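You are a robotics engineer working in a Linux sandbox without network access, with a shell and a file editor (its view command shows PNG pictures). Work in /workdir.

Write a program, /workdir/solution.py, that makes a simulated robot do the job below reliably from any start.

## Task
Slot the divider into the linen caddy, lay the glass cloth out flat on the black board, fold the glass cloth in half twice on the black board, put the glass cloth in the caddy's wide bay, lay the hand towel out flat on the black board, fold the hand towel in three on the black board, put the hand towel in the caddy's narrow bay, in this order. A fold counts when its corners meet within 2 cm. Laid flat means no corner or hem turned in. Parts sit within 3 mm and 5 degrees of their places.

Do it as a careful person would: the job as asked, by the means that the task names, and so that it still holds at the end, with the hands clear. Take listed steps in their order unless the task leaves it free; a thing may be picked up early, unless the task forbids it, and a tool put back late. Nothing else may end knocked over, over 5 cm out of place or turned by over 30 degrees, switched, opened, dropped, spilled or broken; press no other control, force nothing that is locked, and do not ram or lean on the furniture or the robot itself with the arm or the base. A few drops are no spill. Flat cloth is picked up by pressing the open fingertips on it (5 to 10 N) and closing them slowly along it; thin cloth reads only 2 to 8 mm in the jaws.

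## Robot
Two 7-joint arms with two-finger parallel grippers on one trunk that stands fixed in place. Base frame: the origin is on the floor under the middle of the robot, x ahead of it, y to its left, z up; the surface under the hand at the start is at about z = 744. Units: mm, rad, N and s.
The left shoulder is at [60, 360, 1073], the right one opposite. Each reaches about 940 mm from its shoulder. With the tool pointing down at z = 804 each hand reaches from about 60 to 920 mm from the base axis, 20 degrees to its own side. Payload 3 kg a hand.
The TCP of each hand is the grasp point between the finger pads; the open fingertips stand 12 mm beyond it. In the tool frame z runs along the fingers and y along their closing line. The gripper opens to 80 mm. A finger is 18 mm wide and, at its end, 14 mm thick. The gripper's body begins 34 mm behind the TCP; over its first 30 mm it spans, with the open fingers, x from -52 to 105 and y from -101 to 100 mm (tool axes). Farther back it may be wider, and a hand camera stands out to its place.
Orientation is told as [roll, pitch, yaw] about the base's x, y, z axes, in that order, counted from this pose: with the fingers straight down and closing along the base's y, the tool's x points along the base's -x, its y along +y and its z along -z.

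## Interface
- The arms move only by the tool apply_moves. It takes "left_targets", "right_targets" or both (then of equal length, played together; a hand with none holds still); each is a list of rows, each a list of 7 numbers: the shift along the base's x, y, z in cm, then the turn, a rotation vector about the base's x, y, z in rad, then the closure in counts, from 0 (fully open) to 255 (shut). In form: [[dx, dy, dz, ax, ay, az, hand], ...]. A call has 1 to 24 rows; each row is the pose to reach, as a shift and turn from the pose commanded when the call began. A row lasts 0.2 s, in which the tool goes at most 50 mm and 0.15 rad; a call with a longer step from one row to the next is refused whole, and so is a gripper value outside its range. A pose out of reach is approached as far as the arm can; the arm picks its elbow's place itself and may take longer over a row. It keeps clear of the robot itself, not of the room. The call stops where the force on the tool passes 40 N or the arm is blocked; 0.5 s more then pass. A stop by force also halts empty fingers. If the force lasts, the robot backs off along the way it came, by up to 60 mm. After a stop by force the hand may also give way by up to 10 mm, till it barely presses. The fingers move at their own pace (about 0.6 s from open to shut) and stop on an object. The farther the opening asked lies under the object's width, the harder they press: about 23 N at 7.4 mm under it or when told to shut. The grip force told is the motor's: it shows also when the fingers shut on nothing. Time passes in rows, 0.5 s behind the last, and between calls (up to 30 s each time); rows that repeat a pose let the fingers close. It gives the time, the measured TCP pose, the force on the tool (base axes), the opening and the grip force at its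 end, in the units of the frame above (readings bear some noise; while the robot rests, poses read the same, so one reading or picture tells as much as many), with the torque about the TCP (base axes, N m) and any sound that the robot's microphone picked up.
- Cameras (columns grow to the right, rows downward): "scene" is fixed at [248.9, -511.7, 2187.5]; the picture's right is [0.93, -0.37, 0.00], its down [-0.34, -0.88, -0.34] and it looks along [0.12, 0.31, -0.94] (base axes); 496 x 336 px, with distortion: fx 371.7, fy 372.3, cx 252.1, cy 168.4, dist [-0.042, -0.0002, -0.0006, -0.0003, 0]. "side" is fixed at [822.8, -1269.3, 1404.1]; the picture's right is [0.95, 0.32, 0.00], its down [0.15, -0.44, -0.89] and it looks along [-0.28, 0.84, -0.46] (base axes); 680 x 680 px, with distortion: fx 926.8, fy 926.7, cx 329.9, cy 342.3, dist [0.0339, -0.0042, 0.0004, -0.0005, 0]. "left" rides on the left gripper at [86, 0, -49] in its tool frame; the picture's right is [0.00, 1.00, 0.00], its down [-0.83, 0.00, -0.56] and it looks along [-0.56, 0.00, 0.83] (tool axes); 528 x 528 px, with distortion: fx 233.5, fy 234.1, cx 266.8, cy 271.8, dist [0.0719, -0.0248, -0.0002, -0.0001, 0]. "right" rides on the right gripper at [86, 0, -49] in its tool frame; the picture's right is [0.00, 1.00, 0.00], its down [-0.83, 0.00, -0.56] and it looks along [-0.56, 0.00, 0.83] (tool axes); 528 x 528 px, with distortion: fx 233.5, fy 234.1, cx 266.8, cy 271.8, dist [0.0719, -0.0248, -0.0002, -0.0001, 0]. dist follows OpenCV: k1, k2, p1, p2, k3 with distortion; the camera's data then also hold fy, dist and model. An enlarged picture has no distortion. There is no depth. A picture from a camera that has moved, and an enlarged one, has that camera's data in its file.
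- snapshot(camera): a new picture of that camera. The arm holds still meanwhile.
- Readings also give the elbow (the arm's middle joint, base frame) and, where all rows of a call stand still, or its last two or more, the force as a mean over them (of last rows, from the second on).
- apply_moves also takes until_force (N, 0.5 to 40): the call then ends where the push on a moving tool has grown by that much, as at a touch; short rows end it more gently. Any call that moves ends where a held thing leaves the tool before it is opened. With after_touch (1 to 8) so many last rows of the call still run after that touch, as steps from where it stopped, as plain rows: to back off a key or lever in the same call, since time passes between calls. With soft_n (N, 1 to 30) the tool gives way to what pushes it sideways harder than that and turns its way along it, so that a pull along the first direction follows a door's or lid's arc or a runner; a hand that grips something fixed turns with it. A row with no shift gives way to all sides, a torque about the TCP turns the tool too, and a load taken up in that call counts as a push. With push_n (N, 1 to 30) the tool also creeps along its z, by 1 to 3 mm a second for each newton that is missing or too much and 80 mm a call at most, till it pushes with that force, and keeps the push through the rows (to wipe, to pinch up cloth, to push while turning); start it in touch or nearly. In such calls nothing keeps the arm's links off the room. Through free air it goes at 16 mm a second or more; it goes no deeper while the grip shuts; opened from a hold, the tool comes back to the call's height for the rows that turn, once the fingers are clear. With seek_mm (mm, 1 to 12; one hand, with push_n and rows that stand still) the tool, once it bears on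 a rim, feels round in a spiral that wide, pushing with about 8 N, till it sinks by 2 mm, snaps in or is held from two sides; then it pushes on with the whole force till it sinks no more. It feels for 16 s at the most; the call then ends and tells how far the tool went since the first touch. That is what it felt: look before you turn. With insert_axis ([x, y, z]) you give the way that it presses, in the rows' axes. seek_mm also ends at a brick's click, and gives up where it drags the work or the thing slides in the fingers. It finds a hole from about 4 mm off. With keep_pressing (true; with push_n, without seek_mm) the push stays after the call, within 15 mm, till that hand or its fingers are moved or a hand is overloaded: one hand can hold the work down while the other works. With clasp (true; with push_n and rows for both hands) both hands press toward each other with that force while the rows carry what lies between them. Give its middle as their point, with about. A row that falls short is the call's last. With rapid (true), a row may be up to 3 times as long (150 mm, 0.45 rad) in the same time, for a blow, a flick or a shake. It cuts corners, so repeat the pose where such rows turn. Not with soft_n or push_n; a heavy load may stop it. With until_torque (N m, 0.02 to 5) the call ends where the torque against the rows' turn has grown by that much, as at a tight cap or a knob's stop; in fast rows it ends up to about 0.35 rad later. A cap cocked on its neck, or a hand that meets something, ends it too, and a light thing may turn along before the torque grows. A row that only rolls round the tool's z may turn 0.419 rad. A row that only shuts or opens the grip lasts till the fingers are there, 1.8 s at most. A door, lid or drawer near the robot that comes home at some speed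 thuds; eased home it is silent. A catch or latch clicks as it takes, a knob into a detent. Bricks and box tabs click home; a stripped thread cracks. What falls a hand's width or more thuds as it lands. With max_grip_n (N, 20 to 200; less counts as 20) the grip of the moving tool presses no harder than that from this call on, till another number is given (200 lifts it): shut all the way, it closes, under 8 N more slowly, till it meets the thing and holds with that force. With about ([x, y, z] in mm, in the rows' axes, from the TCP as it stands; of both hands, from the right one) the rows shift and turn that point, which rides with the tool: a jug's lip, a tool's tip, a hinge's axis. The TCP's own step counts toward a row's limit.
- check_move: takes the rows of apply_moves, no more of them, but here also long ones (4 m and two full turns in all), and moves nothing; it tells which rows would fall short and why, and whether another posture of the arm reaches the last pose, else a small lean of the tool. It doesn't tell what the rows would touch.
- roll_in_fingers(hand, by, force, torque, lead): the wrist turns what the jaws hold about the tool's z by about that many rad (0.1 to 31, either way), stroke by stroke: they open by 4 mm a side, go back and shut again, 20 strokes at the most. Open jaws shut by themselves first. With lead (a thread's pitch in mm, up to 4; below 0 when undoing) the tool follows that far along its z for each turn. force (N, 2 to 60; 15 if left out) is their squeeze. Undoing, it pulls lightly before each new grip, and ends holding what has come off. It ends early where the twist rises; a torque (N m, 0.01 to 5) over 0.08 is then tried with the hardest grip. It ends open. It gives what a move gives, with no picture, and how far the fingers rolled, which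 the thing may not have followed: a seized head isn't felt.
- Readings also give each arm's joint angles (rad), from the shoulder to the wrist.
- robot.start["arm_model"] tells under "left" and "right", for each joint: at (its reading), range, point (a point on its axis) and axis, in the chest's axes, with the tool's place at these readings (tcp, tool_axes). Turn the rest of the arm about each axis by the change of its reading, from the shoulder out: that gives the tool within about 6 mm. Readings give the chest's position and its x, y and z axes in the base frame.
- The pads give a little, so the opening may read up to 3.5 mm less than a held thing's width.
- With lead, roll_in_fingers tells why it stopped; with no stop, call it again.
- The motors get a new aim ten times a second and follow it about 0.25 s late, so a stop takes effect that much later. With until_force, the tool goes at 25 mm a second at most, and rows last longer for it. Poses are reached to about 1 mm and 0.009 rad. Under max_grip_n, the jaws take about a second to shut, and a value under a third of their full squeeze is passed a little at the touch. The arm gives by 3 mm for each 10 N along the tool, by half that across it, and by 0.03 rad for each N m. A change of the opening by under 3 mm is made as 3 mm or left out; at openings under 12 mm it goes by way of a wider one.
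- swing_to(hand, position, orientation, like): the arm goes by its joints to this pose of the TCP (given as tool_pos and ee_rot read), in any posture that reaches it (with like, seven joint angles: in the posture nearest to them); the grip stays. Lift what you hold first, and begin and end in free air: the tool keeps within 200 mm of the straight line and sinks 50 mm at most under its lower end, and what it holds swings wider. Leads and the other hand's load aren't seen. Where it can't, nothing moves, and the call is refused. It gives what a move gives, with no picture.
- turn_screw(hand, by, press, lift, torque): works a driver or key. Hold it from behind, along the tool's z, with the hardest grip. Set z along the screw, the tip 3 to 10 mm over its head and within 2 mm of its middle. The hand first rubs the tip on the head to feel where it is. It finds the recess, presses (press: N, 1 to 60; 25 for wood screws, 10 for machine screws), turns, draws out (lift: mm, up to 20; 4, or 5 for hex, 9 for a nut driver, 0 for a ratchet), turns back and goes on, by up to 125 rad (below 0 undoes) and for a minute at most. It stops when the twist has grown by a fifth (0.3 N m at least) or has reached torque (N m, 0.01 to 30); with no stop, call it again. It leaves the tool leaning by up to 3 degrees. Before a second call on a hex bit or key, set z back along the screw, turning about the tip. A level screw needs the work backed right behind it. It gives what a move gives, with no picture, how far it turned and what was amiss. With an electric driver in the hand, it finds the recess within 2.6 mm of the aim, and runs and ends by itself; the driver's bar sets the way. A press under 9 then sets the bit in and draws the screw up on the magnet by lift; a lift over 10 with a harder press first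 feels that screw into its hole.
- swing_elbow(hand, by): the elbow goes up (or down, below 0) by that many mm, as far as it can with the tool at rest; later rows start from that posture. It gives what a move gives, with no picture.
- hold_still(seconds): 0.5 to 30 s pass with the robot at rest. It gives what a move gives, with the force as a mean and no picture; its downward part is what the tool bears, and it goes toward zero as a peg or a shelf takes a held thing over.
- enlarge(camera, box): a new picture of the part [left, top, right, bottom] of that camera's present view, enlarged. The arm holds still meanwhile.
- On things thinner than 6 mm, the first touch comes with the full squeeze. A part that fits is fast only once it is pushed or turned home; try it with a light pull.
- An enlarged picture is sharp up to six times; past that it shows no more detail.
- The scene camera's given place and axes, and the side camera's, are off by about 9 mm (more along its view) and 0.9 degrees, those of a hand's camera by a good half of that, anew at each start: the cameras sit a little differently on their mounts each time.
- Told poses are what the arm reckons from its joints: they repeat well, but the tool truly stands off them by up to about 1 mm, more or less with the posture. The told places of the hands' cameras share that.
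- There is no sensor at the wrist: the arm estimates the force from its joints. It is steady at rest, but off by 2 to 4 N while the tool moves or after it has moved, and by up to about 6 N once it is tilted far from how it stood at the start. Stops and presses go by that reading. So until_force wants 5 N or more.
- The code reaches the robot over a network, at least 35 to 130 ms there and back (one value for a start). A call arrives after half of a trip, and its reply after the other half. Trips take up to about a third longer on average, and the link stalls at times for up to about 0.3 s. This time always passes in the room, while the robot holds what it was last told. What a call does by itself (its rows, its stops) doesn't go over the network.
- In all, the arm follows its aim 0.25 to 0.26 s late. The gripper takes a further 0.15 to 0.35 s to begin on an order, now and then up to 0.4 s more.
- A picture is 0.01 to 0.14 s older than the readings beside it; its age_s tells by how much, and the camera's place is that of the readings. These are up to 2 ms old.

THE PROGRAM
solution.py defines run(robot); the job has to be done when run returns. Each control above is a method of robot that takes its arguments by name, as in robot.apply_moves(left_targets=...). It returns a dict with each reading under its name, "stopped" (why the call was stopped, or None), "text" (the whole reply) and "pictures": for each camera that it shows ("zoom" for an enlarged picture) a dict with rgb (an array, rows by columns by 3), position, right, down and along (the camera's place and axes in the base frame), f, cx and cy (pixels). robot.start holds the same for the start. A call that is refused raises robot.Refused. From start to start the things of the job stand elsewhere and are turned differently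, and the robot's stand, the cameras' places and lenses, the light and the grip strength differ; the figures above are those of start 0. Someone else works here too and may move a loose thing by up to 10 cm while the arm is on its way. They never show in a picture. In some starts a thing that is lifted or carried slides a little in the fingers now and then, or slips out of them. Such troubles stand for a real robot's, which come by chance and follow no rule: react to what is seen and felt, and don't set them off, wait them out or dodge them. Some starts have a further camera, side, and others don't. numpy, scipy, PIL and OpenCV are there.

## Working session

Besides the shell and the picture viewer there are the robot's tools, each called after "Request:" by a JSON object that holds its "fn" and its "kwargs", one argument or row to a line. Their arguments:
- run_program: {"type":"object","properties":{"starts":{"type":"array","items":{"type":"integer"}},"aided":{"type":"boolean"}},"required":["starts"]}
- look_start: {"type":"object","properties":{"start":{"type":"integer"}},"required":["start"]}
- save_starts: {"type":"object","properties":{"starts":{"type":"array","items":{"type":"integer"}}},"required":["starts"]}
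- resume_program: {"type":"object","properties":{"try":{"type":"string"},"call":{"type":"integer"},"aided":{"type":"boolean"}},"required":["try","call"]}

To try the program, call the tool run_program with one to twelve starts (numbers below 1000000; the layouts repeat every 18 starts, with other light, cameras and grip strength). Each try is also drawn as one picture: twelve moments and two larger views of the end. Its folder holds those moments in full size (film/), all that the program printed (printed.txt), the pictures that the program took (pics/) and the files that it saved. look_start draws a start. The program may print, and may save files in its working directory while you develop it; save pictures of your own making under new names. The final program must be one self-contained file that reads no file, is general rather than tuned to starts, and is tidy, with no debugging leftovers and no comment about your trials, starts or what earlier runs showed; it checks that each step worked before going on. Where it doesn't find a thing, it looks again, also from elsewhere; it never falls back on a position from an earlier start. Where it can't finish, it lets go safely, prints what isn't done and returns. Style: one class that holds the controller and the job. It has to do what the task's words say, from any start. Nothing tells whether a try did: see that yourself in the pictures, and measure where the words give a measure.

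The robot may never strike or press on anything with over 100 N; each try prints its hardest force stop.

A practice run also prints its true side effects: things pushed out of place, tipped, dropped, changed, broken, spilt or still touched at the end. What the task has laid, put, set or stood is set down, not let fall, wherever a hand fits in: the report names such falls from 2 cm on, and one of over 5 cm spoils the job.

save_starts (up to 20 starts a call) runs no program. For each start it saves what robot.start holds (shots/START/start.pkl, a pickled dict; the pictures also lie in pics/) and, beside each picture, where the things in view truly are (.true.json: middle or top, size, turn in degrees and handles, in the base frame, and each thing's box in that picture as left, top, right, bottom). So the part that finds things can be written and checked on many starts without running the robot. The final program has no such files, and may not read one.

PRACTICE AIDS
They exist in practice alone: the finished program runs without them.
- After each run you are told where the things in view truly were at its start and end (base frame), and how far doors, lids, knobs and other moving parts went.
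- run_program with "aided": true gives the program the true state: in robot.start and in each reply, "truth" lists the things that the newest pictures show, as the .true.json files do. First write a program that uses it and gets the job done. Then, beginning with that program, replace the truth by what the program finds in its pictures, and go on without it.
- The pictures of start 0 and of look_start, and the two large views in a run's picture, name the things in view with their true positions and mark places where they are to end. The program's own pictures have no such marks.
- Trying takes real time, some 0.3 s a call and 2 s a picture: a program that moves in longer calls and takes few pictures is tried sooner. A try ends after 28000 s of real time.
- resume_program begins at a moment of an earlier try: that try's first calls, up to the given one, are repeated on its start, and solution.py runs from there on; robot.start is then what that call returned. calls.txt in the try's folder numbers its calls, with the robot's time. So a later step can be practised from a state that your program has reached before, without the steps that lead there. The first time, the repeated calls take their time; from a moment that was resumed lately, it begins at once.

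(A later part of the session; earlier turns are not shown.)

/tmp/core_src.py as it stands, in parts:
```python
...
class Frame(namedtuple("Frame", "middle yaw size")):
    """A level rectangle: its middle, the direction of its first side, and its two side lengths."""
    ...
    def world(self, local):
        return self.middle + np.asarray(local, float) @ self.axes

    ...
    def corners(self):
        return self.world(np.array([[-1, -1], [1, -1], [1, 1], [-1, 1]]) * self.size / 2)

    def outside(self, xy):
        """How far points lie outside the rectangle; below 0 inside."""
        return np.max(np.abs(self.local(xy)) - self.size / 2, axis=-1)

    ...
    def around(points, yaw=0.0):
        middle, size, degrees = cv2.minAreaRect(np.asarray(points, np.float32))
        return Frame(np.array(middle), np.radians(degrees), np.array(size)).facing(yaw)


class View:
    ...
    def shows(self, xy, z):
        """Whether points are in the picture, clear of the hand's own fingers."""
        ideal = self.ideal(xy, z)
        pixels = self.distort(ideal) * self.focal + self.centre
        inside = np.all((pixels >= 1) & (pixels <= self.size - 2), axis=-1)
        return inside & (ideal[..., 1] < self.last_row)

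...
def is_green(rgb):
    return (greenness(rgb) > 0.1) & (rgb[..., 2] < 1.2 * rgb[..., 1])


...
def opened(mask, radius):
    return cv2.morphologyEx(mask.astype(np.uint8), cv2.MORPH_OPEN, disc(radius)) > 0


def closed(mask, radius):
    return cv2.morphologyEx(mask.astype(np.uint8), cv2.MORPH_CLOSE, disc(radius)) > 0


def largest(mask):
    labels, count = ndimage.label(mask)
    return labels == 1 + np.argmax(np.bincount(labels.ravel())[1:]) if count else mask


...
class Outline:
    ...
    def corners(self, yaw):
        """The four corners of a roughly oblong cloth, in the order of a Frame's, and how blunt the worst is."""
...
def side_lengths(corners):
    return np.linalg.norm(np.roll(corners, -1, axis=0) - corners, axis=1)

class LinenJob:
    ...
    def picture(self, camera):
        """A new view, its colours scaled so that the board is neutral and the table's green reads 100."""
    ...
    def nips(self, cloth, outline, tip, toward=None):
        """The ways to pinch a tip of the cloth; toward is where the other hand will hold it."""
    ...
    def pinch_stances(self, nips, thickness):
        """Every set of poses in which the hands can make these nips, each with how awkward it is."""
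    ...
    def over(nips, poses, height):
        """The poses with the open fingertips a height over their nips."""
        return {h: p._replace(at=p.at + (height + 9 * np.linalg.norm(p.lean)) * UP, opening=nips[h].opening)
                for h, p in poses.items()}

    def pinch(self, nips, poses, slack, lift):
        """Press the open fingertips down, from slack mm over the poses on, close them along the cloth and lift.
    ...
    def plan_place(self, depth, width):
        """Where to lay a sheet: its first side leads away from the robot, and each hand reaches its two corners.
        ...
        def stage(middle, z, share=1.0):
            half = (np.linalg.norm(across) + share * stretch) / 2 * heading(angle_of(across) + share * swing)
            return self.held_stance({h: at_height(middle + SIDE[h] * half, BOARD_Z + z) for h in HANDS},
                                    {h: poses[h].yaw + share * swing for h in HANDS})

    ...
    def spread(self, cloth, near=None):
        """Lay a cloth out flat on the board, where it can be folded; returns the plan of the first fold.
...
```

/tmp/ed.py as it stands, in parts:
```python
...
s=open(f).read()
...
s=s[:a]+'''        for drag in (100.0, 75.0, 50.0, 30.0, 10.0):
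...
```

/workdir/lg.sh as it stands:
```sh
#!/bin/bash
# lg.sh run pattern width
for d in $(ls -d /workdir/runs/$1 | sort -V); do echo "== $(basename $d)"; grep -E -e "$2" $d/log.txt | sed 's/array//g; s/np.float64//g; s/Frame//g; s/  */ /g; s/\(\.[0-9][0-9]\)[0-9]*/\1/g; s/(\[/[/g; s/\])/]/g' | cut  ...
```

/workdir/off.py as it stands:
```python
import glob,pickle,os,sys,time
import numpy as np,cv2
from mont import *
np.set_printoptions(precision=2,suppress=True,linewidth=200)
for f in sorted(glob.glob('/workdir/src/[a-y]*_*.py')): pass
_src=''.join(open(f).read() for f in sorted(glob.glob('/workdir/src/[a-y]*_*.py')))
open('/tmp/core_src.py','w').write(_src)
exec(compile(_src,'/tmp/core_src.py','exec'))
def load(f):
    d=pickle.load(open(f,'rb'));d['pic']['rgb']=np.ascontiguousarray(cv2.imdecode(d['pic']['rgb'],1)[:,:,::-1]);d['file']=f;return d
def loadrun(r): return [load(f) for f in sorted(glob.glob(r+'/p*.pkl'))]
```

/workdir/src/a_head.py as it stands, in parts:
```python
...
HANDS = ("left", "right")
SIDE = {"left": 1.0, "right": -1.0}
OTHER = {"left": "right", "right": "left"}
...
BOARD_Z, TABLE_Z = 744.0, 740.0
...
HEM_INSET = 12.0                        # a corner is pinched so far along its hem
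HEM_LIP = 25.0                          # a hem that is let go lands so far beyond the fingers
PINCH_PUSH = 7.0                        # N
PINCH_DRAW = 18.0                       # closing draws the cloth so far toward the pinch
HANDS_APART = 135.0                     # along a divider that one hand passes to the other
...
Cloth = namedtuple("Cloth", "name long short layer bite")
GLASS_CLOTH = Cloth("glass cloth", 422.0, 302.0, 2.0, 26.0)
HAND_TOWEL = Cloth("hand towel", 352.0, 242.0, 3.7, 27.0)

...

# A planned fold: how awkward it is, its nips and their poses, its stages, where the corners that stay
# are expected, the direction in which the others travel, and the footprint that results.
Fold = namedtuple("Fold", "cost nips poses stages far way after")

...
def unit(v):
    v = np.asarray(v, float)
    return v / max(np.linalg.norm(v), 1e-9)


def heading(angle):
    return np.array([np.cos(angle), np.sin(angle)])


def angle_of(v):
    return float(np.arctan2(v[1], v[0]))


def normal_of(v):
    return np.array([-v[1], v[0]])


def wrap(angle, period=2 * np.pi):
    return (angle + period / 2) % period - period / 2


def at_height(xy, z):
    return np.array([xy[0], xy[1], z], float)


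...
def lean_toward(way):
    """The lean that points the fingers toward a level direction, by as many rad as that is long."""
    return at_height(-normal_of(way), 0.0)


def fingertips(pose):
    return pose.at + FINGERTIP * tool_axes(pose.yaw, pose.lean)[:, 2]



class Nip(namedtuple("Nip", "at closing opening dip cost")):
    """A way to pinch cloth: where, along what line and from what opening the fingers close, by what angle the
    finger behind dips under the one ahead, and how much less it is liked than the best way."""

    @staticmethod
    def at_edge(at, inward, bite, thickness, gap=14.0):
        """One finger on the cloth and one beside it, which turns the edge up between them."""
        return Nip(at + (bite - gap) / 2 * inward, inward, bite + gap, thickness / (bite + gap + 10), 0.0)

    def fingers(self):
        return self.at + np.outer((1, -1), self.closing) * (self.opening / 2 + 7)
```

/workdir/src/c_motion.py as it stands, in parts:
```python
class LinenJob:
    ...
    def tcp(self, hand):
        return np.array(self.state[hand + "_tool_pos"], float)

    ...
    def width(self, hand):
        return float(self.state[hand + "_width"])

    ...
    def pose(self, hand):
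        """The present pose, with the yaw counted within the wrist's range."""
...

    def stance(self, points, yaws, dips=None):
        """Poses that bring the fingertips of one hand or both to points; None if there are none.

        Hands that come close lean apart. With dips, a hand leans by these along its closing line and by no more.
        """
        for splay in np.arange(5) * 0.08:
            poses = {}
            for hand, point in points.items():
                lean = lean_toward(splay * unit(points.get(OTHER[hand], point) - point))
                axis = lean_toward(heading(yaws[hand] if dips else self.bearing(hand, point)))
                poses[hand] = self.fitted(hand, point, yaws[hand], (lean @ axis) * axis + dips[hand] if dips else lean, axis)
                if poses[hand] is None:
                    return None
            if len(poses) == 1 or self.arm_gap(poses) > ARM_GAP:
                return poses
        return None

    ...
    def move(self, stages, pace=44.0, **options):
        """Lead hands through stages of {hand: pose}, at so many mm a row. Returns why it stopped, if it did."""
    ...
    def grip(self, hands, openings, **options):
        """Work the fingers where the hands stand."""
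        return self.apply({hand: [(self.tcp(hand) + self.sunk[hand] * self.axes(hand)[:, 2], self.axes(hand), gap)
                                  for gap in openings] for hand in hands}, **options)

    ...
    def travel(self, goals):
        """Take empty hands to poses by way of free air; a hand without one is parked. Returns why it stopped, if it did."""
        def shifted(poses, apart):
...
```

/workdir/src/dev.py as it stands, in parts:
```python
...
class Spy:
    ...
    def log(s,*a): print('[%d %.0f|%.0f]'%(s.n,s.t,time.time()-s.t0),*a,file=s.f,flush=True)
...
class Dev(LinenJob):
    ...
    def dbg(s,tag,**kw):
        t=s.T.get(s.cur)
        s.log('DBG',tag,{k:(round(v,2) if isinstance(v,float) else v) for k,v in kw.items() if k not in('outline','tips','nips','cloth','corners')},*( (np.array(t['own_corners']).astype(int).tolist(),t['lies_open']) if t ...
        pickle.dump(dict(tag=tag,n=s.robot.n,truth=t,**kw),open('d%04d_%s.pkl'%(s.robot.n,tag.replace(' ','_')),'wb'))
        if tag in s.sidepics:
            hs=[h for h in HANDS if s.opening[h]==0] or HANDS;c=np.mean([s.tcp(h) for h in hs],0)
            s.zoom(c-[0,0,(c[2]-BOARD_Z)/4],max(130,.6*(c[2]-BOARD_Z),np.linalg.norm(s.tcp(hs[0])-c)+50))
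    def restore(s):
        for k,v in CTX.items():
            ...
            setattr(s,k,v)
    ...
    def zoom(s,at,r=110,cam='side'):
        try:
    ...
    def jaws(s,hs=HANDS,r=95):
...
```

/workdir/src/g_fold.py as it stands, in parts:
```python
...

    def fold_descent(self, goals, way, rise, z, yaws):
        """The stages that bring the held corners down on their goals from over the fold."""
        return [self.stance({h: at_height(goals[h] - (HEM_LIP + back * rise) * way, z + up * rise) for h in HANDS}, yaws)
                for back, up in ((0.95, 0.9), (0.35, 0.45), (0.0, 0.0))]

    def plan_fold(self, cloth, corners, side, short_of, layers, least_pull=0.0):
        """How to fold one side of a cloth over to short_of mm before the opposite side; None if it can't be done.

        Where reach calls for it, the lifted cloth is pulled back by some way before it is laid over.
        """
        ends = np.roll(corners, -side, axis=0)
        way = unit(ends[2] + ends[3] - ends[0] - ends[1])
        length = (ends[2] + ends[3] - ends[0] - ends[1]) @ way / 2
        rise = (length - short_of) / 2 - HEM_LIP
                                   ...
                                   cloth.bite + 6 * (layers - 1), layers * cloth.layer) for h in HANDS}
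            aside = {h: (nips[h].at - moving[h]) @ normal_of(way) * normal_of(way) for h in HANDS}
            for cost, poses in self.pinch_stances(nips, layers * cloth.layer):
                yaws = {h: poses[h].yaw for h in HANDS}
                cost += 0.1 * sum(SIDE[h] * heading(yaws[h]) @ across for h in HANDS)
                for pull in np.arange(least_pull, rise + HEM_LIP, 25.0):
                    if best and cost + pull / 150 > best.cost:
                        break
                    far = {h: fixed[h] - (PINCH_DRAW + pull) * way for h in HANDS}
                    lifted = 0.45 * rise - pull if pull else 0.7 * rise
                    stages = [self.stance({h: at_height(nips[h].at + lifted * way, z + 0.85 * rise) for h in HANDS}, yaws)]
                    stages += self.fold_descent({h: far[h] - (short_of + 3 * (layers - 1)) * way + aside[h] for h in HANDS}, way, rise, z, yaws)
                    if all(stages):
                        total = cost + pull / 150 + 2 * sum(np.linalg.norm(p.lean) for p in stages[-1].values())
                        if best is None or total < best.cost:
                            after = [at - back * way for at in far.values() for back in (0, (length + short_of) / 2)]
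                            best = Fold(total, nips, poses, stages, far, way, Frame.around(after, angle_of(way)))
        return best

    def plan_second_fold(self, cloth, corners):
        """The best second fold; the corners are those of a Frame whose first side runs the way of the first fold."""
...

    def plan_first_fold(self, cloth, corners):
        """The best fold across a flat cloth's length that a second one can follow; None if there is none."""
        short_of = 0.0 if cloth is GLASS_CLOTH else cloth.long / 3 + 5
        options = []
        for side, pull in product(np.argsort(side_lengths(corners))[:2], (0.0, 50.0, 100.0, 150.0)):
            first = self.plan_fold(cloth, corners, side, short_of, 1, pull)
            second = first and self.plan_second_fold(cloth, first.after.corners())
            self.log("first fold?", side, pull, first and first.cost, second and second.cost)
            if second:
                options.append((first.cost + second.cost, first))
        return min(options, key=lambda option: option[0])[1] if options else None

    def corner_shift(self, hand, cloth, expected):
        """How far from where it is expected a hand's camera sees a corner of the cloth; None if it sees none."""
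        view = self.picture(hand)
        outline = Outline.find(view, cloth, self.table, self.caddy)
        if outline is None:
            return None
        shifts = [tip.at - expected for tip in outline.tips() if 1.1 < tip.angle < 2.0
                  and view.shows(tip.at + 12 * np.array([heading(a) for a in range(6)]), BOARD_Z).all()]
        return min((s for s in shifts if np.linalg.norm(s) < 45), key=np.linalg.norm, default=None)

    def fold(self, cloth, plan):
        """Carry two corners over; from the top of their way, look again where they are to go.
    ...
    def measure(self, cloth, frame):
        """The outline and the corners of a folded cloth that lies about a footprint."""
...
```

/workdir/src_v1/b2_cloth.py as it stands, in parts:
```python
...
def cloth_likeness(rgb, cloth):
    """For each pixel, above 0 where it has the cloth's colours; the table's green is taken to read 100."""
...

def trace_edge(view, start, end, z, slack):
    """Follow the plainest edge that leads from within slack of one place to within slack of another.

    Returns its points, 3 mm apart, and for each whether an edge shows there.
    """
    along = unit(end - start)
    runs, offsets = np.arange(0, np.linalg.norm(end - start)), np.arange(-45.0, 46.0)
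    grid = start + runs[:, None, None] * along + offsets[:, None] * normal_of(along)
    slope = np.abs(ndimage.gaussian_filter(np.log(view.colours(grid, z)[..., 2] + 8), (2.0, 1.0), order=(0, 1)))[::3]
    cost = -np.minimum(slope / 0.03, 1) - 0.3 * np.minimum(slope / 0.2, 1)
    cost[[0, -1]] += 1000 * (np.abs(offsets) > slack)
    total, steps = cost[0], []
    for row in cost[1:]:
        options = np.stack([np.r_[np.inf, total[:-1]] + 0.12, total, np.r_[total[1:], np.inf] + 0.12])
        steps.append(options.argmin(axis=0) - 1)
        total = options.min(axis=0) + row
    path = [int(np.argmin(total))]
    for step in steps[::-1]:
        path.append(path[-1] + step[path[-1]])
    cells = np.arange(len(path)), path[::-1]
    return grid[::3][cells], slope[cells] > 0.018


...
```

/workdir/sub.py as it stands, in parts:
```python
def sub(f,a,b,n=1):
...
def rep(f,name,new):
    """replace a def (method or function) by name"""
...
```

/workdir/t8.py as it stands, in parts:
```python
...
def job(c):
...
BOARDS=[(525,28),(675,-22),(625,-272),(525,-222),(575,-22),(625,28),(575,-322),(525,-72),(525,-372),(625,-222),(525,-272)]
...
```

```bash
cd /workdir && cat sub.py && cat > /tmp/p.py <<'EOF'
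from sub import *
f='src/a_head.py'
sub(f,'HEM_LIP = 25.0 ','HEM_LIP = 14.0 ')
sub(f,'PINCH_DRAW = 18.0 ','PINCH_DRAW = 10.0 ')
sub(f,'422.0, 302.0, 2.0','427.0, 309.0, 2.0')
sub(f,'352.0, 242.0, 3.7','354.0, 244.0, 3.7')
sub(f,'thickness / (bite + gap + 10)','(thickness - 1.2) / (bite + gap + 14)')
sub(f,'''

class Nip(''','''
class Nip(''')
sub(f,'''its stages, where the corners that stay
# are expected, the direction in which the others travel, and the footprint that results.
Fold = namedtuple("Fold", "cost nips poses stages far way after")''','''its stages, where the corners that stay
# are expected, the direction in which the others travel, and the footprint that results.
Fold = namedtuple("Fold", "cost nips poses stages far way after")''')
f='src/g_fold.py'
rep(f,'fold_descent','''    def fold_descent(self, goals, way, rise, z, yaws, peek):
        """The stages from over the fold down to the goals; in the last but one, the hands lean so as to see ahead."""
        return [self.stance({h: at_height(goals[h] - (HEM_LIP + back) * way, z + up) for h in HANDS}, yaws, lean=lean_toward(tilt * way))
                for back, up, tilt in ((0.95 * rise, 0.92 * rise, 0.0), (0.45 * rise, 0.66 * rise, peek), (22, 30, peek), (0, 0, 0.0))]
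''')
sub(f,"for h in HANDS}, way, rise, z, yaws)","for h in HANDS},\n                                                way, rise, z, yaws, 0.3 * (short_of > 0))")
sub(f,"far = {h: fixed[h] - (PINCH_DRAW + pull) * way for h in HANDS}","far = {h: fixed[h] - (PINCH_DRAW + 0.8 * pull) * way for h in HANDS}")
rep(f,'corner_shift','''    def corner_shift(self, hand, cloth, expected, way, across):
        """How far from where it is expected a hand's camera sees a corner, ahead and to the left; nan if unseen."""
        view = self.picture(hand)
        view.last_row = 0.3
        return corner_seen(view, cloth, expected, np.array([way, SIDE[hand] * across])) * (1, SIDE[hand])
''')
rep(f,'fold','''    def fold(self, cloth, plan, height):
        """Carry two corners over, steering by the two that stay, which lie at a height. False if it hasn't taken them up."""
        across = normal_of(plan.way) * np.sign(normal_of(plan.way) @ (plan.far["left"] - plan.far["right"]))
        if self.travel(self.over(plan.nips, plan.poses, 70)):
            return False
        self.dbg("fold hover", nips={h: tuple(n) for h, n in plan.nips.items()})
        if not self.pinch(plan.nips, plan.poses, 4.0, at_height(8 * plan.way, 25)):
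            return False
        shifts = {h: np.zeros(3) for h in HANDS}

        def stages(first, last):
            return [{h: pose._replace(at=pose.at + shifts[h]) for h, pose in stage.items()} for stage in plan.stages[first:last]]

        self.move(stages(0, 2), 25.0)
        for attempt in range(3):
            self.move(stages(2, 4), 22.0)
            seen = np.array([self.corner_shift(h, cloth, at_height(plan.far[h], BOARD_Z + height) + shifts[h], plan.way, across) for h in HANDS])
            self.dbg("fold top", seen=seen, far={h: at_height(plan.far[h], BOARD_Z + height) + shifts[h] for h in HANDS}, way=plan.way, across=across)
            seen = np.nan_to_num(np.where(np.isnan(seen), seen[::-1], seen))
            for h, ahead in zip(HANDS, seen[:, 0]):
                shifts[h] = shifts[h] + at_height(ahead * plan.way + seen[:, 1].mean() * across, 0.0)
            if np.abs(seen[:, 0]).max() < 8:
                break
        self.move(stages(4, 5), 15.0)
        self.dbg("fold down", at=[fingertips(self.pose(h)) for h in HANDS], way=plan.way, w=[self.width(h) for h in HANDS])
        self.set_down(HANDS, 12 * plan.way)
        return True
''')
f='src/c_motion.py'
sub(f,"def stance(self, points, yaws, dips=None):","def stance(self, points, yaws, dips=None, lean=0.0):")
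sub(f,"lean = lean_toward(splay * unit(points.get(OTHER[hand], point) - point))","wish = lean + lean_toward(splay * unit(points.get(OTHER[hand], point) - point))")
sub(f,"(lean @ axis) * axis + dips[hand] if dips else lean, axis)","(wish @ axis) * axis + dips[hand] if dips else wish, axis)")
f='src/b2_cloth.py'
sub(f,'''def trace_edge(''','''def cloth_cover(view, cloth, grid, z):
    """Which points of a grid by the cloth's edge show cloth, and which show something else, however bright the view is."""
    colours, seen = view.colours(grid, z), view.shows(grid, z)
    shades = (40 * np.log(np.clip(colours[seen & ~is_green(colours)][:, 0], 20, 500))).astype(np.uint8)
    if len(shades) < 200:
        return np.zeros_like(seen), np.zeros_like(seen)
    parting = np.exp(cv2.threshold(shades, 0, 1, cv2.THRESH_OTSU)[0] / 40)
    covered = closed(opened(cloth_likeness(colours * 92 / parting, cloth) > 0, 1), 2)
    return covered & seen, ~covered & seen


def corner_seen(view, cloth, expected, ways):
    """How far a corner of the cloth lies from a point, in the two directions that lead out of the cloth; nan if unseen."""
    def edge(covered, bare, lines):
        ends = covered[:-8] & covered[3:-5] & bare[4:-4] & bare[8:]
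        found = [np.flatnonzero(line)[-1] + 3.5 for line in ends.T[lines] if line.any()]
        return np.median(found) if len(found) > 5 else np.nan

    ticks = np.arange(-80.0, 81.0)
    covered, bare = cloth_cover(view, cloth, expected[:2] + np.stack(np.meshgrid(ticks, ticks, indexing="ij"), -1) @ ways, expected[2])
    covered = largest(covered)
    ahead = ticks[0] + edge(covered, bare, (ticks > -45) & (ticks < 0))
    return np.array([ahead, ticks[0] + edge(covered.T, bare.T, (ticks > ahead - 22) & (ticks < ahead - 5))])


def trace_edge(''')
EOF
PYTHONPATH=. python3 /tmp/p.py && cat >> src/dev.py <<'EOF'
def _see(s,tag,pic=True):
    if not pic: s.robot.snapshot(camera='scene')
    else:
        hs=s.watch;c=np.mean([s.tcp(h) for h in hs],0);s.zoom(at_height(c,min(c[2],790)),70 if len(hs)==1 else np.linalg.norm(s.tcp(hs[0])-c)+30)
    s.dbg('see',what=tag,at=[fingertips(s.pose(h)).round() for h in HANDS])
Dev.see=_see;Dev.watch=HANDS
EOF
cat > exp/e15.py <<'EOF'
VAR=0
class Exp(Dev):
    def set_down(s,hands,away):
        s.see('down');s.jaws()
        s.grip(hands,[16.]);s.see('open')
        s.move([s.shifted(hands,at_height(35*unit(away),0))],12.);s.see('wiped')
        s.move([s.shifted(hands,at_height(away,h)) for h in (28,110)]);s.see('off')
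    def main(s):
        s.restore();c=(GLASS_CLOTH,HAND_TOWEL)[VAR];s.cur=c.name
        p=s.spread(c,s.board.middle);s.fold(c,p,c.layer)
        o,C=s.measure(c,p.after);q=s.plan_second_fold(c,C);s.fold(c,q,2.5*c.layer)
        s.measure(c,q.after)
EOF
./mk.sh e15
```

```text
def sub(f,a,b,n=1):
    s=open(f).read();assert a in s,(f,a);open(f,'w').write(s.replace(a,b) if n==0 else s.replace(a,b,n))
def rep(f,name,new):
    """replace a def (method or function) by name"""
    import re
    s=open(f).read();m=re.search(r'^( *)def %s\(.*?(?=^\1(?:def |@|# ---|class )|^(?:def|class|#) |\Z)'%name,s,re.S|re.M);assert m,(f,name)
    tail=re.search(r'\n*\Z',m.group(0)).group(0)
    open(f,'w').write(s[:m.start()]+(new.strip('\n')+tail if new.strip() else '')+s[m.end():])
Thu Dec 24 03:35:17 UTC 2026
```

Request:
{"fn": "resume_program", "kwargs": {
  "try": "022_start27",
  "call": 137,
  "aided": true
}}

```text
start 27: the program ran to its end; ended at 455 s after 141 calls; force stops 0; side effects: linen glass cloth is still touched; picture: runs/024_start27/film.png
truly, at the start (base frame, mm): divider middle [741.0, -730.0, 766.0], turned 18.0 degrees; glass cloth middle [471.0, 39.0, 774.0], its own corners [[492.0, 18.0, 741.0], [493.0, -76.0, 757.0], [534.0, 0.0, 755.0], [405.0, 177.0, 741.0]], 16% lying open; black board top [575.0, -322.0, 744.0], turned -90.0 degrees; caddy's wide bay top [480.0, -836.0, 746.0], turned -90.0 degrees; hand towel middle [689.0, 56.0, 761.0], its own corners [[715.0, 52.0, 743.0], [744.0, -43.0, 765.0], [772.0, 33.0, 761.0], [710.0, 181.0, 746.0]], 31% lying open; caddy's narrow bay top [480.0, -651.0, 746.0], turned -90.0 degrees; linen caddy middle [480.0, -755.0, 767.0], turned -90.0 degrees
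truly, at the end (base frame, mm): divider middle [479.0, -733.0, 772.0], turned 90.0 degrees; glass cloth middle [582.0, -294.0, 745.0], its own corners [[374.0, -460.0, 745.0], [359.0, -148.0, 745.0], [775.0, -136.0, 772.0], [806.0, -434.0, 750.0]], 99% lying open; black board top [575.0, -322.0, 744.0], turned -90.0 degrees; caddy's wide bay top [478.0, -836.0, 746.0], turned -90.0 degrees; hand towel middle [689.0, 56.0, 761.0], its own corners [[715.0, 52.0, 743.0], [744.0, -43.0, 765.0], [772.0, 33.0, 761.0], [710.0, 181.0, 746.0]], 31% lying open; caddy's narrow bay top [478.0, -651.0, 746.0], turned -90.0 degrees
```

```bash
cd /workdir; ./lg.sh '024*' 'DBG|EXC|STOP|Error|pinched|lifted' 330
```

```text
== 024_start27
[5 249|8] DBG look {} [[813, -419, 748], [733, -127, 754], [314, -227, 746], [399, -531, 747]] 1.0
[5 249|9] DBG pair {} [[813, -419, 748], [733, -127, 754], [314, -227, 746], [399, -531, 747]] 1.0
[8 258|25] pinched [('left', True, (1.60), 2.1, 41.9, (7.2)), ('right', True, (2.79), 1.8, 41.8, (6.7))]
[9 258|29] lifted [2.1, 1.8]
[10 262|45] DBG taut {} [[305, -512, 783], [263, -215, 784], [228, -203, 1195], [274, -509, 1193]] 0.08
[13 268|76] DBG see {'what': 'down', 'at': [[ 745., -134., 751.], [ 788., -423., 751.]]} [[391, -493, 747], [351, -183, 745], [742, -124, 757], [790, -432, 758]] 0.94
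[17 270|88] DBG see {'what': 'open', 'at': [[ 745., -134., 751.], [ 788., -423., 750.]]} [[391, -492, 747], [352, -183, 745], [745, -132, 773], [787, -421, 772]] 0.98
[19 272|93] DBG see {'what': 'wiped', 'at': [[ 761., -131., 752.], [ 811., -420., 751.]]} [[406, -495, 747], [360, -186, 745], [763, -126, 771], [814, -418, 774]] 0.98
[21 274|102] DBG see {'what': 'off', 'at': [[ 774., -129., 861.], [ 823., -418., 861.]]} [[417, -502, 747], [365, -195, 745], [786, -115, 748], [842, -423, 752]] 1.0
[26 280|114] DBG look {} [[417, -502, 747], [365, -195, 745], [786, -115, 748], [843, -423, 751]] 1.0
[26 280|116] DBG pair {} [[417, -502, 747], [365, -195, 745], [786, -115, 748], [843, -423, 751]] 1.0
[29 291|142] pinched [('left', False, (1.90), 2.4, 41.8, (6.3)), ('right', False, (1.90), 3.1, 41.8, (4.4))]
[30 292|145] lifted [2.4, 3.1]
[31 295|162] DBG taut {} [[257, -511, 1192], [225, -212, 1171], [239, -190, 799], [249, -504, 797]] 0.1
[33 300|189] DBG see {'what': 'down', 'at': [[ 747., -153., 752.], [ 786., -404., 752.]]} [[775, -433, 757], [733, -137, 746], [375, -160, 752], [410, -474, 745]] 0.88
[37 302|200] DBG see {'what': 'open', 'at': [[ 748., -153., 754.], [ 786., -404., 752.]]} [[770, -427, 749], [727, -138, 745], [375, -160, 752], [410, -474, 745]] 0.89
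[39 303|206] DBG see {'what': 'wiped', 'at': [[ 763., -150., 754.], [ 809., -401., 752.]]} [[787, -422, 756], [742, -136, 745], [383, -158, 752], [417, -472, 745]] 0.9
[41 304|214] DBG see {'what': 'off', 'at': [[ 775., -148., 861.], [ 821., -399., 861.]]} [[788, -427, 751], [749, -130, 750], [383, -158, 752], [417, -472, 745]] 0.93
[46 310|226] DBG look {} [[788, -427, 751], [749, -130, 750], [383, -158, 752], [417, -472, 745]] 0.93
[46 310|227] DBG pair {} [[788, -427, 751], [749, -130, 750], [383, -158, 752], [417, -472, 745]] 0.93
[49 319|248] pinched [('left', True, (1.70), 2.1, 42.4, (5.8)), ('right', True, (1.70), 1.8, 41.9, (5.8))]
[50 320|256] lifted [2.1, 1.8]
[51 324|275] DBG taut {} [[266, -487, 765], [223, -191, 783], [228, -205, 1198], [272, -506, 1195]] 0.1
[53 329|307] DBG see {'what': 'down', 'at': [[ 745., -137., 751.], [ 788., -421., 751.]]} [[373, -474, 745], [345, -160, 746], [742, -128, 761], [788, -428, 761]] 0.94
[57 330|318] DBG see {'what': 'open', 'at': [[ 745., -136., 752.], [ 788., -421., 752.]]} [[373, -474, 745], [345, -160, 746], [745, -127, 769], [794, -426, 766]] 0.97
[59 331|325] DBG see {'what': 'wiped', 'at': [[ 760., -134., 751.], [ 811., -418., 752.]]} [[374, -471, 745], [350, -157, 746], [762, -125, 768], [805, -431, 749]] 0.98
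[61 332|332] DBG see {'what': 'off', 'at': [[ 767., -131., 770.], [ 823., -416., 780.]]} [[374, -470, 745], [350, -157, 746], [780, -123, 747], [805, -431, 749]] 0.99
[66 339|345] DBG look {} [[374, -470, 745], [350, -157, 746], [780, -123, 747], [805, -431, 749]] 0.99
[66 339|349] DBG pair {} [[374, -470, 745], [350, -157, 746], [780, -123, 747], [805, -431, 749]] 0.99
[69 349|371] pinched [('left', True, (1.70), 1.8, 42.1, (7.8)), ('right', True, (1.60), 1.8, 42.3, (6.0))]
[70 350|376] lifted [1.8, 1.8]
[71 353|393] DBG taut {} [[273, -503, 1194], [227, -209, 1199], [201, -221, 765], [248, -528, 782]] 0.1
[73 359|422] DBG see {'what': 'down', 'at': [[ 746., -135., 751.], [ 789., -421., 752.]]} [[790, -426, 758], [742, -129, 761], [334, -204, 751], [394, -515, 745]] 0.95
[77 361|435] DBG see {'what': 'open', 'at': [[ 746., -135., 752.], [ 789., -421., 752.]]} [[790, -428, 773], [748, -132, 762], [334, -204, 751], [394, -515, 745]] 0.98
[79 362|441] DBG see {'what': 'wiped', 'at': [[ 762., -132., 752.], [ 812., -417., 751.]]} [[818, -434, 752], [767, -130, 759], [344, -193, 751], [393, -505, 745]] 1.0
[81 364|447] DBG see {'what': 'off', 'at': [[ 768., -131., 770.], [ 823., -415., 779.]]} [[818, -434, 753], [774, -128, 749], [344, -193, 751], [393, -505, 745]] 1.0
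[86 370|460] DBG look {} [[818, -434, 753], [774, -128, 749], [344, -193, 751], [393, -505, 745]] 1.0
[86 370|464] DBG pair {} [[818, -434, 753], [774, -128, 749], [344, -193, 751], [393, -505, 745]] 1.0
[89 380|483] pinched [('left', True, (1.80), 2.1, 41.6, (7.1)), ('right', True, (1.70), 1.8, 42.1, (6.5))]
[90 382|489] lifted [2.1, 1.8]
[91 386|505] DBG taut {} [[288, -487, 768], [253, -183, 782], [229, -206, 1200], [271, -508, 1193]] 0.08
[93 391|529] DBG see {'what': 'down', 'at': [[ 746., -135., 753.], [ 788., -421., 752.]]} [[375, -471, 745], [346, -160, 745], [743, -126, 762], [789, -430, 757]] 0.94
[97 393|540] DBG see {'what': 'open', 'at': [[ 745., -135., 751.], [ 788., -421., 751.]]} [[375, -471, 745], [346, -160, 745], [745, -128, 770], [795, -426, 763]] 0.97
[99 394|546] DBG see {'what': 'wiped', 'at': [[ 761., -132., 752.], [ 811., -418., 751.]]} [[375, -469, 745], [349, -159, 745], [764, -126, 770], [806, -427, 750]] 0.98
[101 395|553] DBG see {'what': 'off', 'at': [[ 768., -130., 770.], [ 823., -416., 779.]]} [[375, -469, 745], [349, -158, 745], [779, -124, 758], [806, -428, 752]] 0.98
[106 401|565] DBG look {} [[375, -469, 745], [349, -158, 745], [779, -124, 757], [806, -428, 752]] 0.98
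[106 401|568] DBG pair {} [[375, -469, 745], [349, -158, 745], [779, -124, 757], [806, -428, 752]] 0.98
[109 411|584] pinched [('left', True, (1.70), 1.4, 41.7, (6.7)), ('right', True, (1.60), 1.8, 42.1, (4.7))]
[110 412|589] lifted [1.4, 1.8]
[111 416|605] DBG taut {} [[272, -505, 1195], [228, -209, 1200], [239, -215, 765], [278, -518, 781]] 0.09
[113 422|629] DBG see {'what': 'down', 'at': [[ 746., -136., 751.], [ 788., -420., 751.]]} [[789, -427, 760], [742, -129, 762], [333, -207, 751], [396, -517, 745]] 0.97
[117 423|639] DBG see {'what': 'open', 'at': [[ 746., -136., 752.], [ 788., -420., 752.]]} [[789, -430, 772], [748, -130, 761], [333, -208, 751], [396, -517, 745]] 0.98
[119 424|645] DBG see {'what': 'wiped', 'at': [[ 760., -134., 752.], [ 811., -417., 751.]]} [[820, -431, 750], [765, -129, 756], [339, -201, 751], [395, -511, 745]] 1.0
[121 426|651] DBG see {'what': 'off', 'at': [[ 772., -131., 860.], [ 823., -415., 860.]]} [[820, -431, 750], [768, -128, 747], [339, -201, 751], [395, -511, 745]] 1.0
[126 430|662] DBG look {} [[820, -431, 750], [768, -128, 747], [339, -201, 751], [395, -511, 745]] 1.0
[126 430|666] DBG pair {} [[820, -431, 750], [768, -128, 747], [339, -201, 751], [395, -511, 745]] 1.0
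[129 441|687] pinched [('left', True, (1.80), 2.1, 42.1, (6.1)), ('right', True, (1.70), 1.8, 42.1, (6.8))]
[130 442|692] lifted [2.1, 1.8]
[131 446|706] DBG taut {} [[261, -490, 766], [204, -189, 782], [228, -208, 1200], [273, -509, 1191]] 0.1
[133 451|730] DBG see {'what': 'down', 'at': [[ 746., -135., 752.], [ 788., -421., 751.]]} [[373, -469, 745], [348, -157, 745], [742, -129, 764], [789, -432, 756]] 0.94
[137 452|739] DBG see {'what': 'open', 'at': [[ 746., -136., 752.], [ 788., -421., 751.]]} [[373, -469, 745], [348, -157, 745], [746, -134, 772], [794, -424, 766]] 0.97
[139 454|745] DBG see {'what': 'wiped', 'at': [[ 762., -132., 752.], [ 811., -418., 751.]]} [[374, -460, 745], [359, -148, 745], [764, -137, 773], [807, -434, 747]] 0.98
[141 455|751] DBG see {'what': 'off', 'at': [[ 768., -130., 770.], [ 823., -416., 779.]]} [[374, -460, 745], [359, -148, 745], [775, -136, 772], [806, -434, 750]] 0.99
[141 455|751] EXC Traceback (most recent call last):
```

```bash
cd /workdir && ./lg.sh '024*' 'first fold|flat' 100 | head -32; cat t8.py t12.py
```

```text
== 024_start27
[5 249|8] flat? [3.3 2.1 3.3 7.1] -7.77 3.47 5.59 1.03 0.15
[26 280|114] flat? [10.7 4.2 6.9 7.6] 1.29 4.62 4.26 1.04 9.40
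[46 310|226] flat? [-24.4 -5.4 -21. 5.3] 0.75 3.42 5.52 0.96 -15.51
[66 339|345] flat? [9. 0.5 5.7 4.2] 3.61 0.95 4.61 1.03 -18.69
[66 339|345] first fold? 1 0.0 None None
[66 339|345] first fold? 1 50.0 None None
[66 339|345] first fold? 1 100.0 None None
[66 339|345] first fold? 1 150.0 None None
[66 339|346] first fold? 3 0.0 0.53 None
[66 339|346] first fold? 3 50.0 0.53 None
[66 339|347] first fold? 3 100.0 0.62 None
[66 339|348] first fold? 3 150.0 0.80 None
[86 370|460] flat? [ 6.2 2.9 10.5 5.3] -1.36 1.79 4.68 1.04 -12.06
[86 370|460] first fold? 1 0.0 None None
[86 370|461] first fold? 1 50.0 None None
[86 370|461] first fold? 1 100.0 None None
[86 370|461] first fold? 1 150.0 None None
[86 370|461] first fold? 3 0.0 0.76 None
[86 370|462] first fold? 3 50.0 0.77 None
[86 370|462] first fold? 3 100.0 0.78 None
[86 370|463] first fold? 3 150.0 0.96 None
[106 401|565] flat? [ 9.2 -2.9 7.8 3.2] 4.66 3.05 4.19 1.02 -17.04
[106 401|565] first fold? 1 0.0 None None
[106 401|565] first fold? 1 50.0 None None
[106 401|565] first fold? 1 100.0 None None
[106 401|565] first fold? 1 150.0 None None
[106 401|565] first fold? 3 0.0 0.68 None
[106 401|566] first fold? 3 50.0 0.69 None
[106 401|567] first fold? 3 100.0 0.70 None
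[106 401|567] first fold? 3 150.0 0.88 None
[126 430|662] flat? [ 4.9 2.4 12.1 3.7] -1.18 2.55 4.05 1.04 -12.27
from off import *
class R:
    start=pickle.load(open('shots/0/start.pkl','rb'))
class J(LinenJob):
    out=[]
    def log(s,*a):
        if a[0]=='first fold?':s.out.append('%d/%d:%s,%s'%(a[1],a[2],*['%.1f'%x if x is not None else '-' for x in a[3:]]))
    def dbg(s,*a,**k):pass
def job(c):
    j=J(R());j.board=Frame(np.array(c,float),0.,np.array([520.,440]));j.caddy=Frame(j.board.world((-95,-433)),0.,CADDY_SIZE);j.table=Frame(j.board.world((55,-58)),0.,np.array([690.,1400]));j.slot=23.;return j
BOARDS=[(525,28),(675,-22),(625,-272),(525,-222),(575,-22),(625,28),(575,-322),(525,-72),(525,-372),(625,-222),(525,-272)]
if __name__=='__main__':
  for c in BOARDS:
    j=job(c)
    for cl in(GLASS_CLOTH,HAND_TOWEL):
        t=time.time();j.out=[];pl=j.plan_place(cl.long,cl.short,True);p=j.plan_first_fold(cl,pl.corners())
        print(c,cl.name[0],pl.middle-c,'%.2f'%pl.yaw,*j.out,'%.1fs'%(time.time()-t))
from t8 import *
for c in BOARDS:
    j=job(c);out=[];t=time.time()
    for cl in(GLASS_CLOTH,HAND_TOWEL):
        j.heap=Frame(j.board.world((170,380)),0.,np.array([190.,220])) if cl is GLASS_CLOTH else None
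        A=j.plan_place(cl.long,cl.short);B=j.plan_place(cl.short,cl.long);D=j.plan_place(cl.short,cl.long+50)
        def can(F,side,L,to):
            pts=np.vstack([np.linspace(a,b,50,endpoint=False) for a,b in zip(F.corners(),np.roll(F.corners(),-1,0))]);o=Outline(None,pts,True)
            T=[min(o.tips(),key=lambda t:np.linalg.norm(t.at-q)) for q in F.corners()]
            p=j.plan_pair(cl,o,(T[side],T[(side+1)%4]),L,to);return '-' if p is None else '%.1f'%p.cost
        f=j.plan_first_fold(cl,A.corners())
        out.append('%s A%s%.2f B%s%.2f D%.2f A>A %s %s A>B %s %s B>A %s %s B>B %s %s fold %s'%(cl.name[0],A.middle-c,A.yaw,B.middle-c,B.yaw,D.yaw,can(A,3,cl.short,A),can(A,1,cl.short,A),can(A,0,cl.long,B),can(A,2,cl.long,B),can(B,0,cl.short,A),can(B,2,cl.short,A),can(B,3,cl.long,B),can(B,1,cl.long,B),f and '%.1f'%f.cost))
    print(c,*out,'%.0fs'%(time.time()-t),sep='\n  ')
```

```bash
cd /workdir && cat > /tmp/p.py <<'EOF'
from sub import *
f='src/a_head.py'
sub(f,'''its stages, where the corners that stay
# are expected, the direction in which the others travel, and the footprint that results.
Fold = namedtuple("Fold", "cost nips poses stages far way after")''','''the stage that lifts them, the arch that
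# follows, where the corners that stay are expected, and the footprint that results.
Fold = namedtuple("Fold", "cost nips poses lift arch far after")

# The way of two hands over a fold: where the fingertips end, the direction, the height, the yaws, and by
# how much the hands lean on the way so as to see ahead.
Arch = namedtuple("Arch", "goals way rise yaws peek")''')
f='src/g_fold.py'
rep(f,'fold_descent','''    def arch_stages(self, arch):
        """The stages over the fold, halfway down, just short of the goals, and on them; None for one out of reach."""
        for back, up, tilt in ((0.95 * arch.rise, 0.92 * arch.rise, 0.0), (0.45 * arch.rise, 0.66 * arch.rise, arch.peek),
                               (22.0, 30.0, arch.peek), (0.0, 0.0, 0.0)):
            points = {h: goal + at_height(-back * arch.way, up) for h, goal in arch.goals.items()}
            yield self.stance(points, arch.yaws, lean=lean_toward(tilt * arch.way))
''')
rep(f,'plan_fold','''    def plan_fold(self, cloth, corners, side, short_of, layers, pulls):
        """How to fold one side of a cloth over to short_of mm before the opposite side; None if it can't be done.

        As reach may call for, the lifted cloth is first pulled back by one of some distances.
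        """
        ends = np.roll(corners, -side, axis=0)
        way = unit(ends[2] + ends[3] - ends[0] - ends[1])
        length = (ends[2] + ends[3] - ends[0] - ends[1]) @ way / 2
        rise = (length - short_of) / 2 - HEM_LIP
        z = BOARD_Z + 2 * layers * cloth.layer + 5
        best = None
        for order in ((0, 1), (1, 0)):
            moving, fixed = ({h: ends[k if held else 3 - k] for h, k in zip(HANDS, order)} for held in (True, False))
            across = unit(moving["left"] - moving["right"])
            if abs(wrap(angle_of(across) - 1.25)) > 1.7:
                continue
            nips = {h: Nip.at_edge(moving[h] - SIDE[h] * (HEM_INSET + 6 * (layers - 1)) * across, unit(fixed[h] - moving[h]),
                                   cloth.bite + 6 * (layers - 1), layers * cloth.layer) for h in HANDS}
            offsets = {h: (nips[h].at - moving[h]) @ normal_of(way) * normal_of(way) - (short_of + HEM_LIP + 6 * (layers - 1)) * way
                       for h in HANDS}
            for (cost, poses), pull in product(self.pinch_stances(nips, layers * cloth.layer), pulls):
                yaws = {h: poses[h].yaw for h in HANDS}
                cost += pull / 200 + 0.1 * sum(SIDE[h] * heading(yaws[h]) @ across for h in HANDS)
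                far = {h: fixed[h] - (PINCH_DRAW + 0.87 * pull) * way for h in HANDS}
                after = Frame.around([at - back * way for at in far.values() for back in (0, (length + short_of) / 2)], angle_of(way))
                if best and cost > best.cost or pull and self.board.outside(after.corners()).max() > -12:
                    continue
                arch = Arch({h: at_height(far[h] + offsets[h], z) for h in HANDS}, way, rise, yaws, 0.3 * (short_of > 0))
                beyond = self.stance({h: arch.goals[h] + at_height(20 * way, 0.0) for h in HANDS}, yaws)
                ahead = 0.45 * rise - pull if pull else 0.7 * rise
                lift = beyond and self.stance({h: at_height(nips[h].at + ahead * way, z + 0.85 * rise) for h in HANDS}, yaws)
                if lift and all(self.arch_stages(arch)):
                    cost += 2 * sum(np.linalg.norm(pose.lean) for pose in beyond.values())
                    if best is None or cost < best.cost:
                        best = Fold(cost, nips, poses, lift, arch, far, after)
        return best
''')
rep(f,'plan_second_fold','''    def plan_second_fold(self, cloth, corners, step=25.0):
        """The best second fold; the corners are those of a Frame whose first side runs the way of the first fold."""
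        sides, layers = ((0, 2), 2) if cloth is GLASS_CLOTH else ((1,), 1)
        plans = [self.plan_fold(cloth, corners, side, 0.0, layers, np.arange(0, 251, step)) for side in sides]
        return min(filter(None, plans), key=lambda plan: plan.cost, default=None)
''')
rep(f,'plan_first_fold','''    def plan_first_fold(self, cloth, corners):
        """The best fold across a flat cloth's length that a second one can follow; None if there is none."""
        short_of = 0.0 if cloth is GLASS_CLOTH else cloth.long / 3
        options = []
        for side, pull in product(np.argsort(side_lengths(corners))[:2], np.arange(0, 201, 50.0)):
            first = self.plan_fold(cloth, corners, side, short_of, 1, [pull])
            seconds = [first and self.plan_second_fold(cloth, first.after.corners() + slip * first.arch.way, 50.0) for slip in (0, 25)]
            self.log("first fold?", side, pull, first and first.cost, *[second and second.cost for second in seconds])
            if seconds[0]:
                options.append((first.cost + (seconds[1].cost if seconds[1] else seconds[0].cost + 3), first))
        return min(options, key=lambda option: option[0])[1] if options else None
''')
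rep(f,'fold','''    def fold(self, cloth, plan, height):
        """Carry two corners over, steering by the two that stay, which lie at a height. False if it hasn't taken them up."""
        arch, way = plan.arch, plan.arch.way
        across = normal_of(way) * np.sign(normal_of(way) @ (plan.far["left"] - plan.far["right"]))
        offsets = {h: at_height(plan.far[h], BOARD_Z + height) - arch.goals[h] for h in HANDS}
        if self.travel(self.over(plan.nips, plan.poses, 70)):
            return False
        self.dbg("fold hover", nips={h: tuple(n) for h, n in plan.nips.items()})
        if not self.pinch(plan.nips, plan.poses, 4.0, at_height(8 * way, 25)):
            return False
        stages = list(self.arch_stages(arch))
        self.move([plan.lift, stages[0]], 25.0)
        for attempt in range(3):
            self.move(stages[1:3], 22.0)
            seen = np.array([self.corner_shift(h, cloth, arch.goals[h] + offsets[h], way, across) for h in HANDS])
            self.dbg("fold top", seen=seen.tolist(), far={h: arch.goals[h] + offsets[h] for h in HANDS}, way=way, across=across)
            ahead, aside = np.nan_to_num(np.where(np.isnan(seen), seen[::-1], seen)).T
            arch = arch._replace(goals={h: arch.goals[h] + at_height(ahead[k] * way + aside.mean() * across, 0.0)
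                                        for k, h in enumerate(HANDS)})
            stages = [new or old for new, old in zip(self.arch_stages(arch), stages)]
            if np.abs(ahead).max() < 8:
                break
        self.move(stages[3:], 15.0)
        self.dbg("fold down", at=[fingertips(self.pose(h)) for h in HANDS], way=way, w=[self.width(h) for h in HANDS])
        self.set_down(HANDS, 12 * way)
        return True
''')
EOF
PYTHONPATH=. python3 /tmp/p.py; sed -i "s/'%d\/%d:%s,%s'%/'%d\/%d:%s,%s,%s'%/" t8.py; cat > t14.py <<'EOF'
from t8 import *
from multiprocessing import Pool
def f(c):
    j=job(c);out=[]
    for cl in(GLASS_CLOTH,HAND_TOWEL):
        j.heap=Frame(j.board.world((170,380)),0.,np.array([190.,220])) if cl is GLASS_CLOTH else None
        A=j.plan_place(cl.long,cl.short);r=[];t=time.time()
        for dx,dy,da in((0,0,0),(15,25,-.12),(15,-25,.12),(-15,25,-.12),(-15,-25,.12),(0,0,-.2)):
            F=Frame(A.middle+(dx,dy),A.yaw+da,A.size);p=j.plan_first_fold(cl,F.corners());q=p and j.plan_second_fold(cl,p.after.corners())
            r.append('%s%.1f/%.1f'%('><'[int(p.arch.way[0]<0)],p.cost,q.cost) if p else '--')
        out.append('%s %s %.2f %s %.1fs'%(cl.name[0],A.middle-c,A.yaw,' '.join(r),(time.time()-t)/6))
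    return '%s\n  %s\n  %s'%(c,*out)
if __name__=='__main__':
    for o in Pool(4).map(f,BOARDS):print(o)
EOF
nproc; time python3 t14.py
```

```text
2
(525, 28)
  g [0. 0.] 0.00 <-0.2/0.1 <-0.2/0.8 <-0.2/0.1 <-0.2/0.7 <-0.2/0.1 <-0.2/0.8 8.3s
  h [0. 0.] 0.00 <-0.2/-0.2 <-0.2/-0.2 <-0.2/-0.1 <-0.2/-0.2 <-0.2/-0.1 <-0.2/-0.2 0.5s
(675, -22)
  g [-25.  20.] 0.00 >0.8/1.0 -- >1.0/0.8 -- >1.0/0.2 >0.8/1.6 2.7s
  h [-55.  20.] 0.00 <-0.2/-0.2 >0.0/-0.2 >0.1/-0.2 <-0.2/-0.2 <-0.2/-0.1 >0.0/-0.2 0.4s
(625, -272)
  g [-20.  35.] 0.05 >0.8/1.2 -- >1.0/1.1 -- >1.0/0.9 -- 1.6s
  h [-20.   5.] 0.50 <0.4/0.5 <0.1/0.0 <1.2/0.4 <-0.2/0.0 <1.2/0.4 >0.5/0.0 2.6s
(525, -222)
  g [5. 0.] 0.15 <-0.2/0.4 <0.1/0.6 <-0.2/0.6 <0.0/0.4 <-0.2/0.4 >1.3/0.7 4.7s
  h [ 0. 50.] 0.00 <-0.2/-0.2 <-0.1/-0.2 <-0.2/-0.2 <-0.2/-0.2 <-0.2/-0.2 >0.0/-0.2 0.7s
(575, -22)
  g [0. 0.] 0.00 <-0.2/0.1 <0.1/1.1 <-0.2/0.1 <-0.2/0.8 <-0.2/0.1 >0.3/1.9 6.7s
  h [0. 0.] 0.00 <-0.2/-0.2 <-0.2/-0.2 <-0.2/-0.1 <-0.2/-0.2 <-0.2/-0.1 <-0.2/-0.2 0.6s
(625, 28)
  g [-25. -25.] 0.00 <-0.2/0.8 -- -- <-0.2/1.1 <-0.2/0.1 >0.8/1.7 2.8s
  h [-20. -10.] 0.00 <-0.2/-0.2 <-0.2/-0.2 >0.2/-0.2 <-0.2/-0.2 <-0.2/-0.0 <-0.0/-0.2 0.5s
(575, -322)
  g [-20.  35.] 0.05 >0.8/1.0 -- >1.0/1.2 -- <0.7/1.1 -- 2.1s
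  h [-20.   5.] 0.50 <0.7/0.5 >0.2/0.2 <1.2/0.8 >0.2/0.1 <1.2/0.8 <0.5/0.2 2.9s
(525, -72)
  g [5. 5.] 0.00 <-0.2/0.1 <-0.2/0.7 <-0.2/0.1 <-0.2/0.1 <-0.2/0.1 <-0.2/0.8 7.4s
  h [0. 0.] 0.00 <-0.2/-0.2 <-0.2/-0.2 <-0.2/-0.1 <-0.2/-0.2 <-0.2/-0.1 <-0.2/-0.2 0.3s
(525, -372)
  g [-5. 15.] 0.15 >1.0/1.3 >0.8/1.2 >1.3/1.5 >0.8/1.1 <0.5/1.3 >0.8/1.3 3.2s
  h [-20.   5.] 0.45 >0.8/0.4 <0.3/0.4 <1.2/0.8 >0.4/0.1 <1.2/0.8 <0.6/0.5 3.2s
(625, -222)
  g [-20.  35.] 0.05 >0.8/0.9 -- >1.0/0.8 -- <0.5/0.8 -- 2.3s
  h [-55.  60.] 0.05 <-0.0/-0.2 >-0.2/0.3 <-0.0/-0.2 <-0.1/-0.2 <-0.2/-0.2 >0.3/-0.2 0.5s
(525, -272)
  g [-5.  5.] 0.15 <-0.1/0.6 <0.4/0.5 <-0.2/0.8 <0.1/0.5 <0.3/0.9 >1.6/1.0 4.4s
  h [-10.  45.] 0.10 >-0.2/-0.2 <-0.0/-0.2 <-0.2/-0.2 >-0.2/-0.2 <-0.2/-0.2 >0.0/-0.2 0.5s
real	1m41.368s
user	3m18.429s
sys	0m0.676s
```

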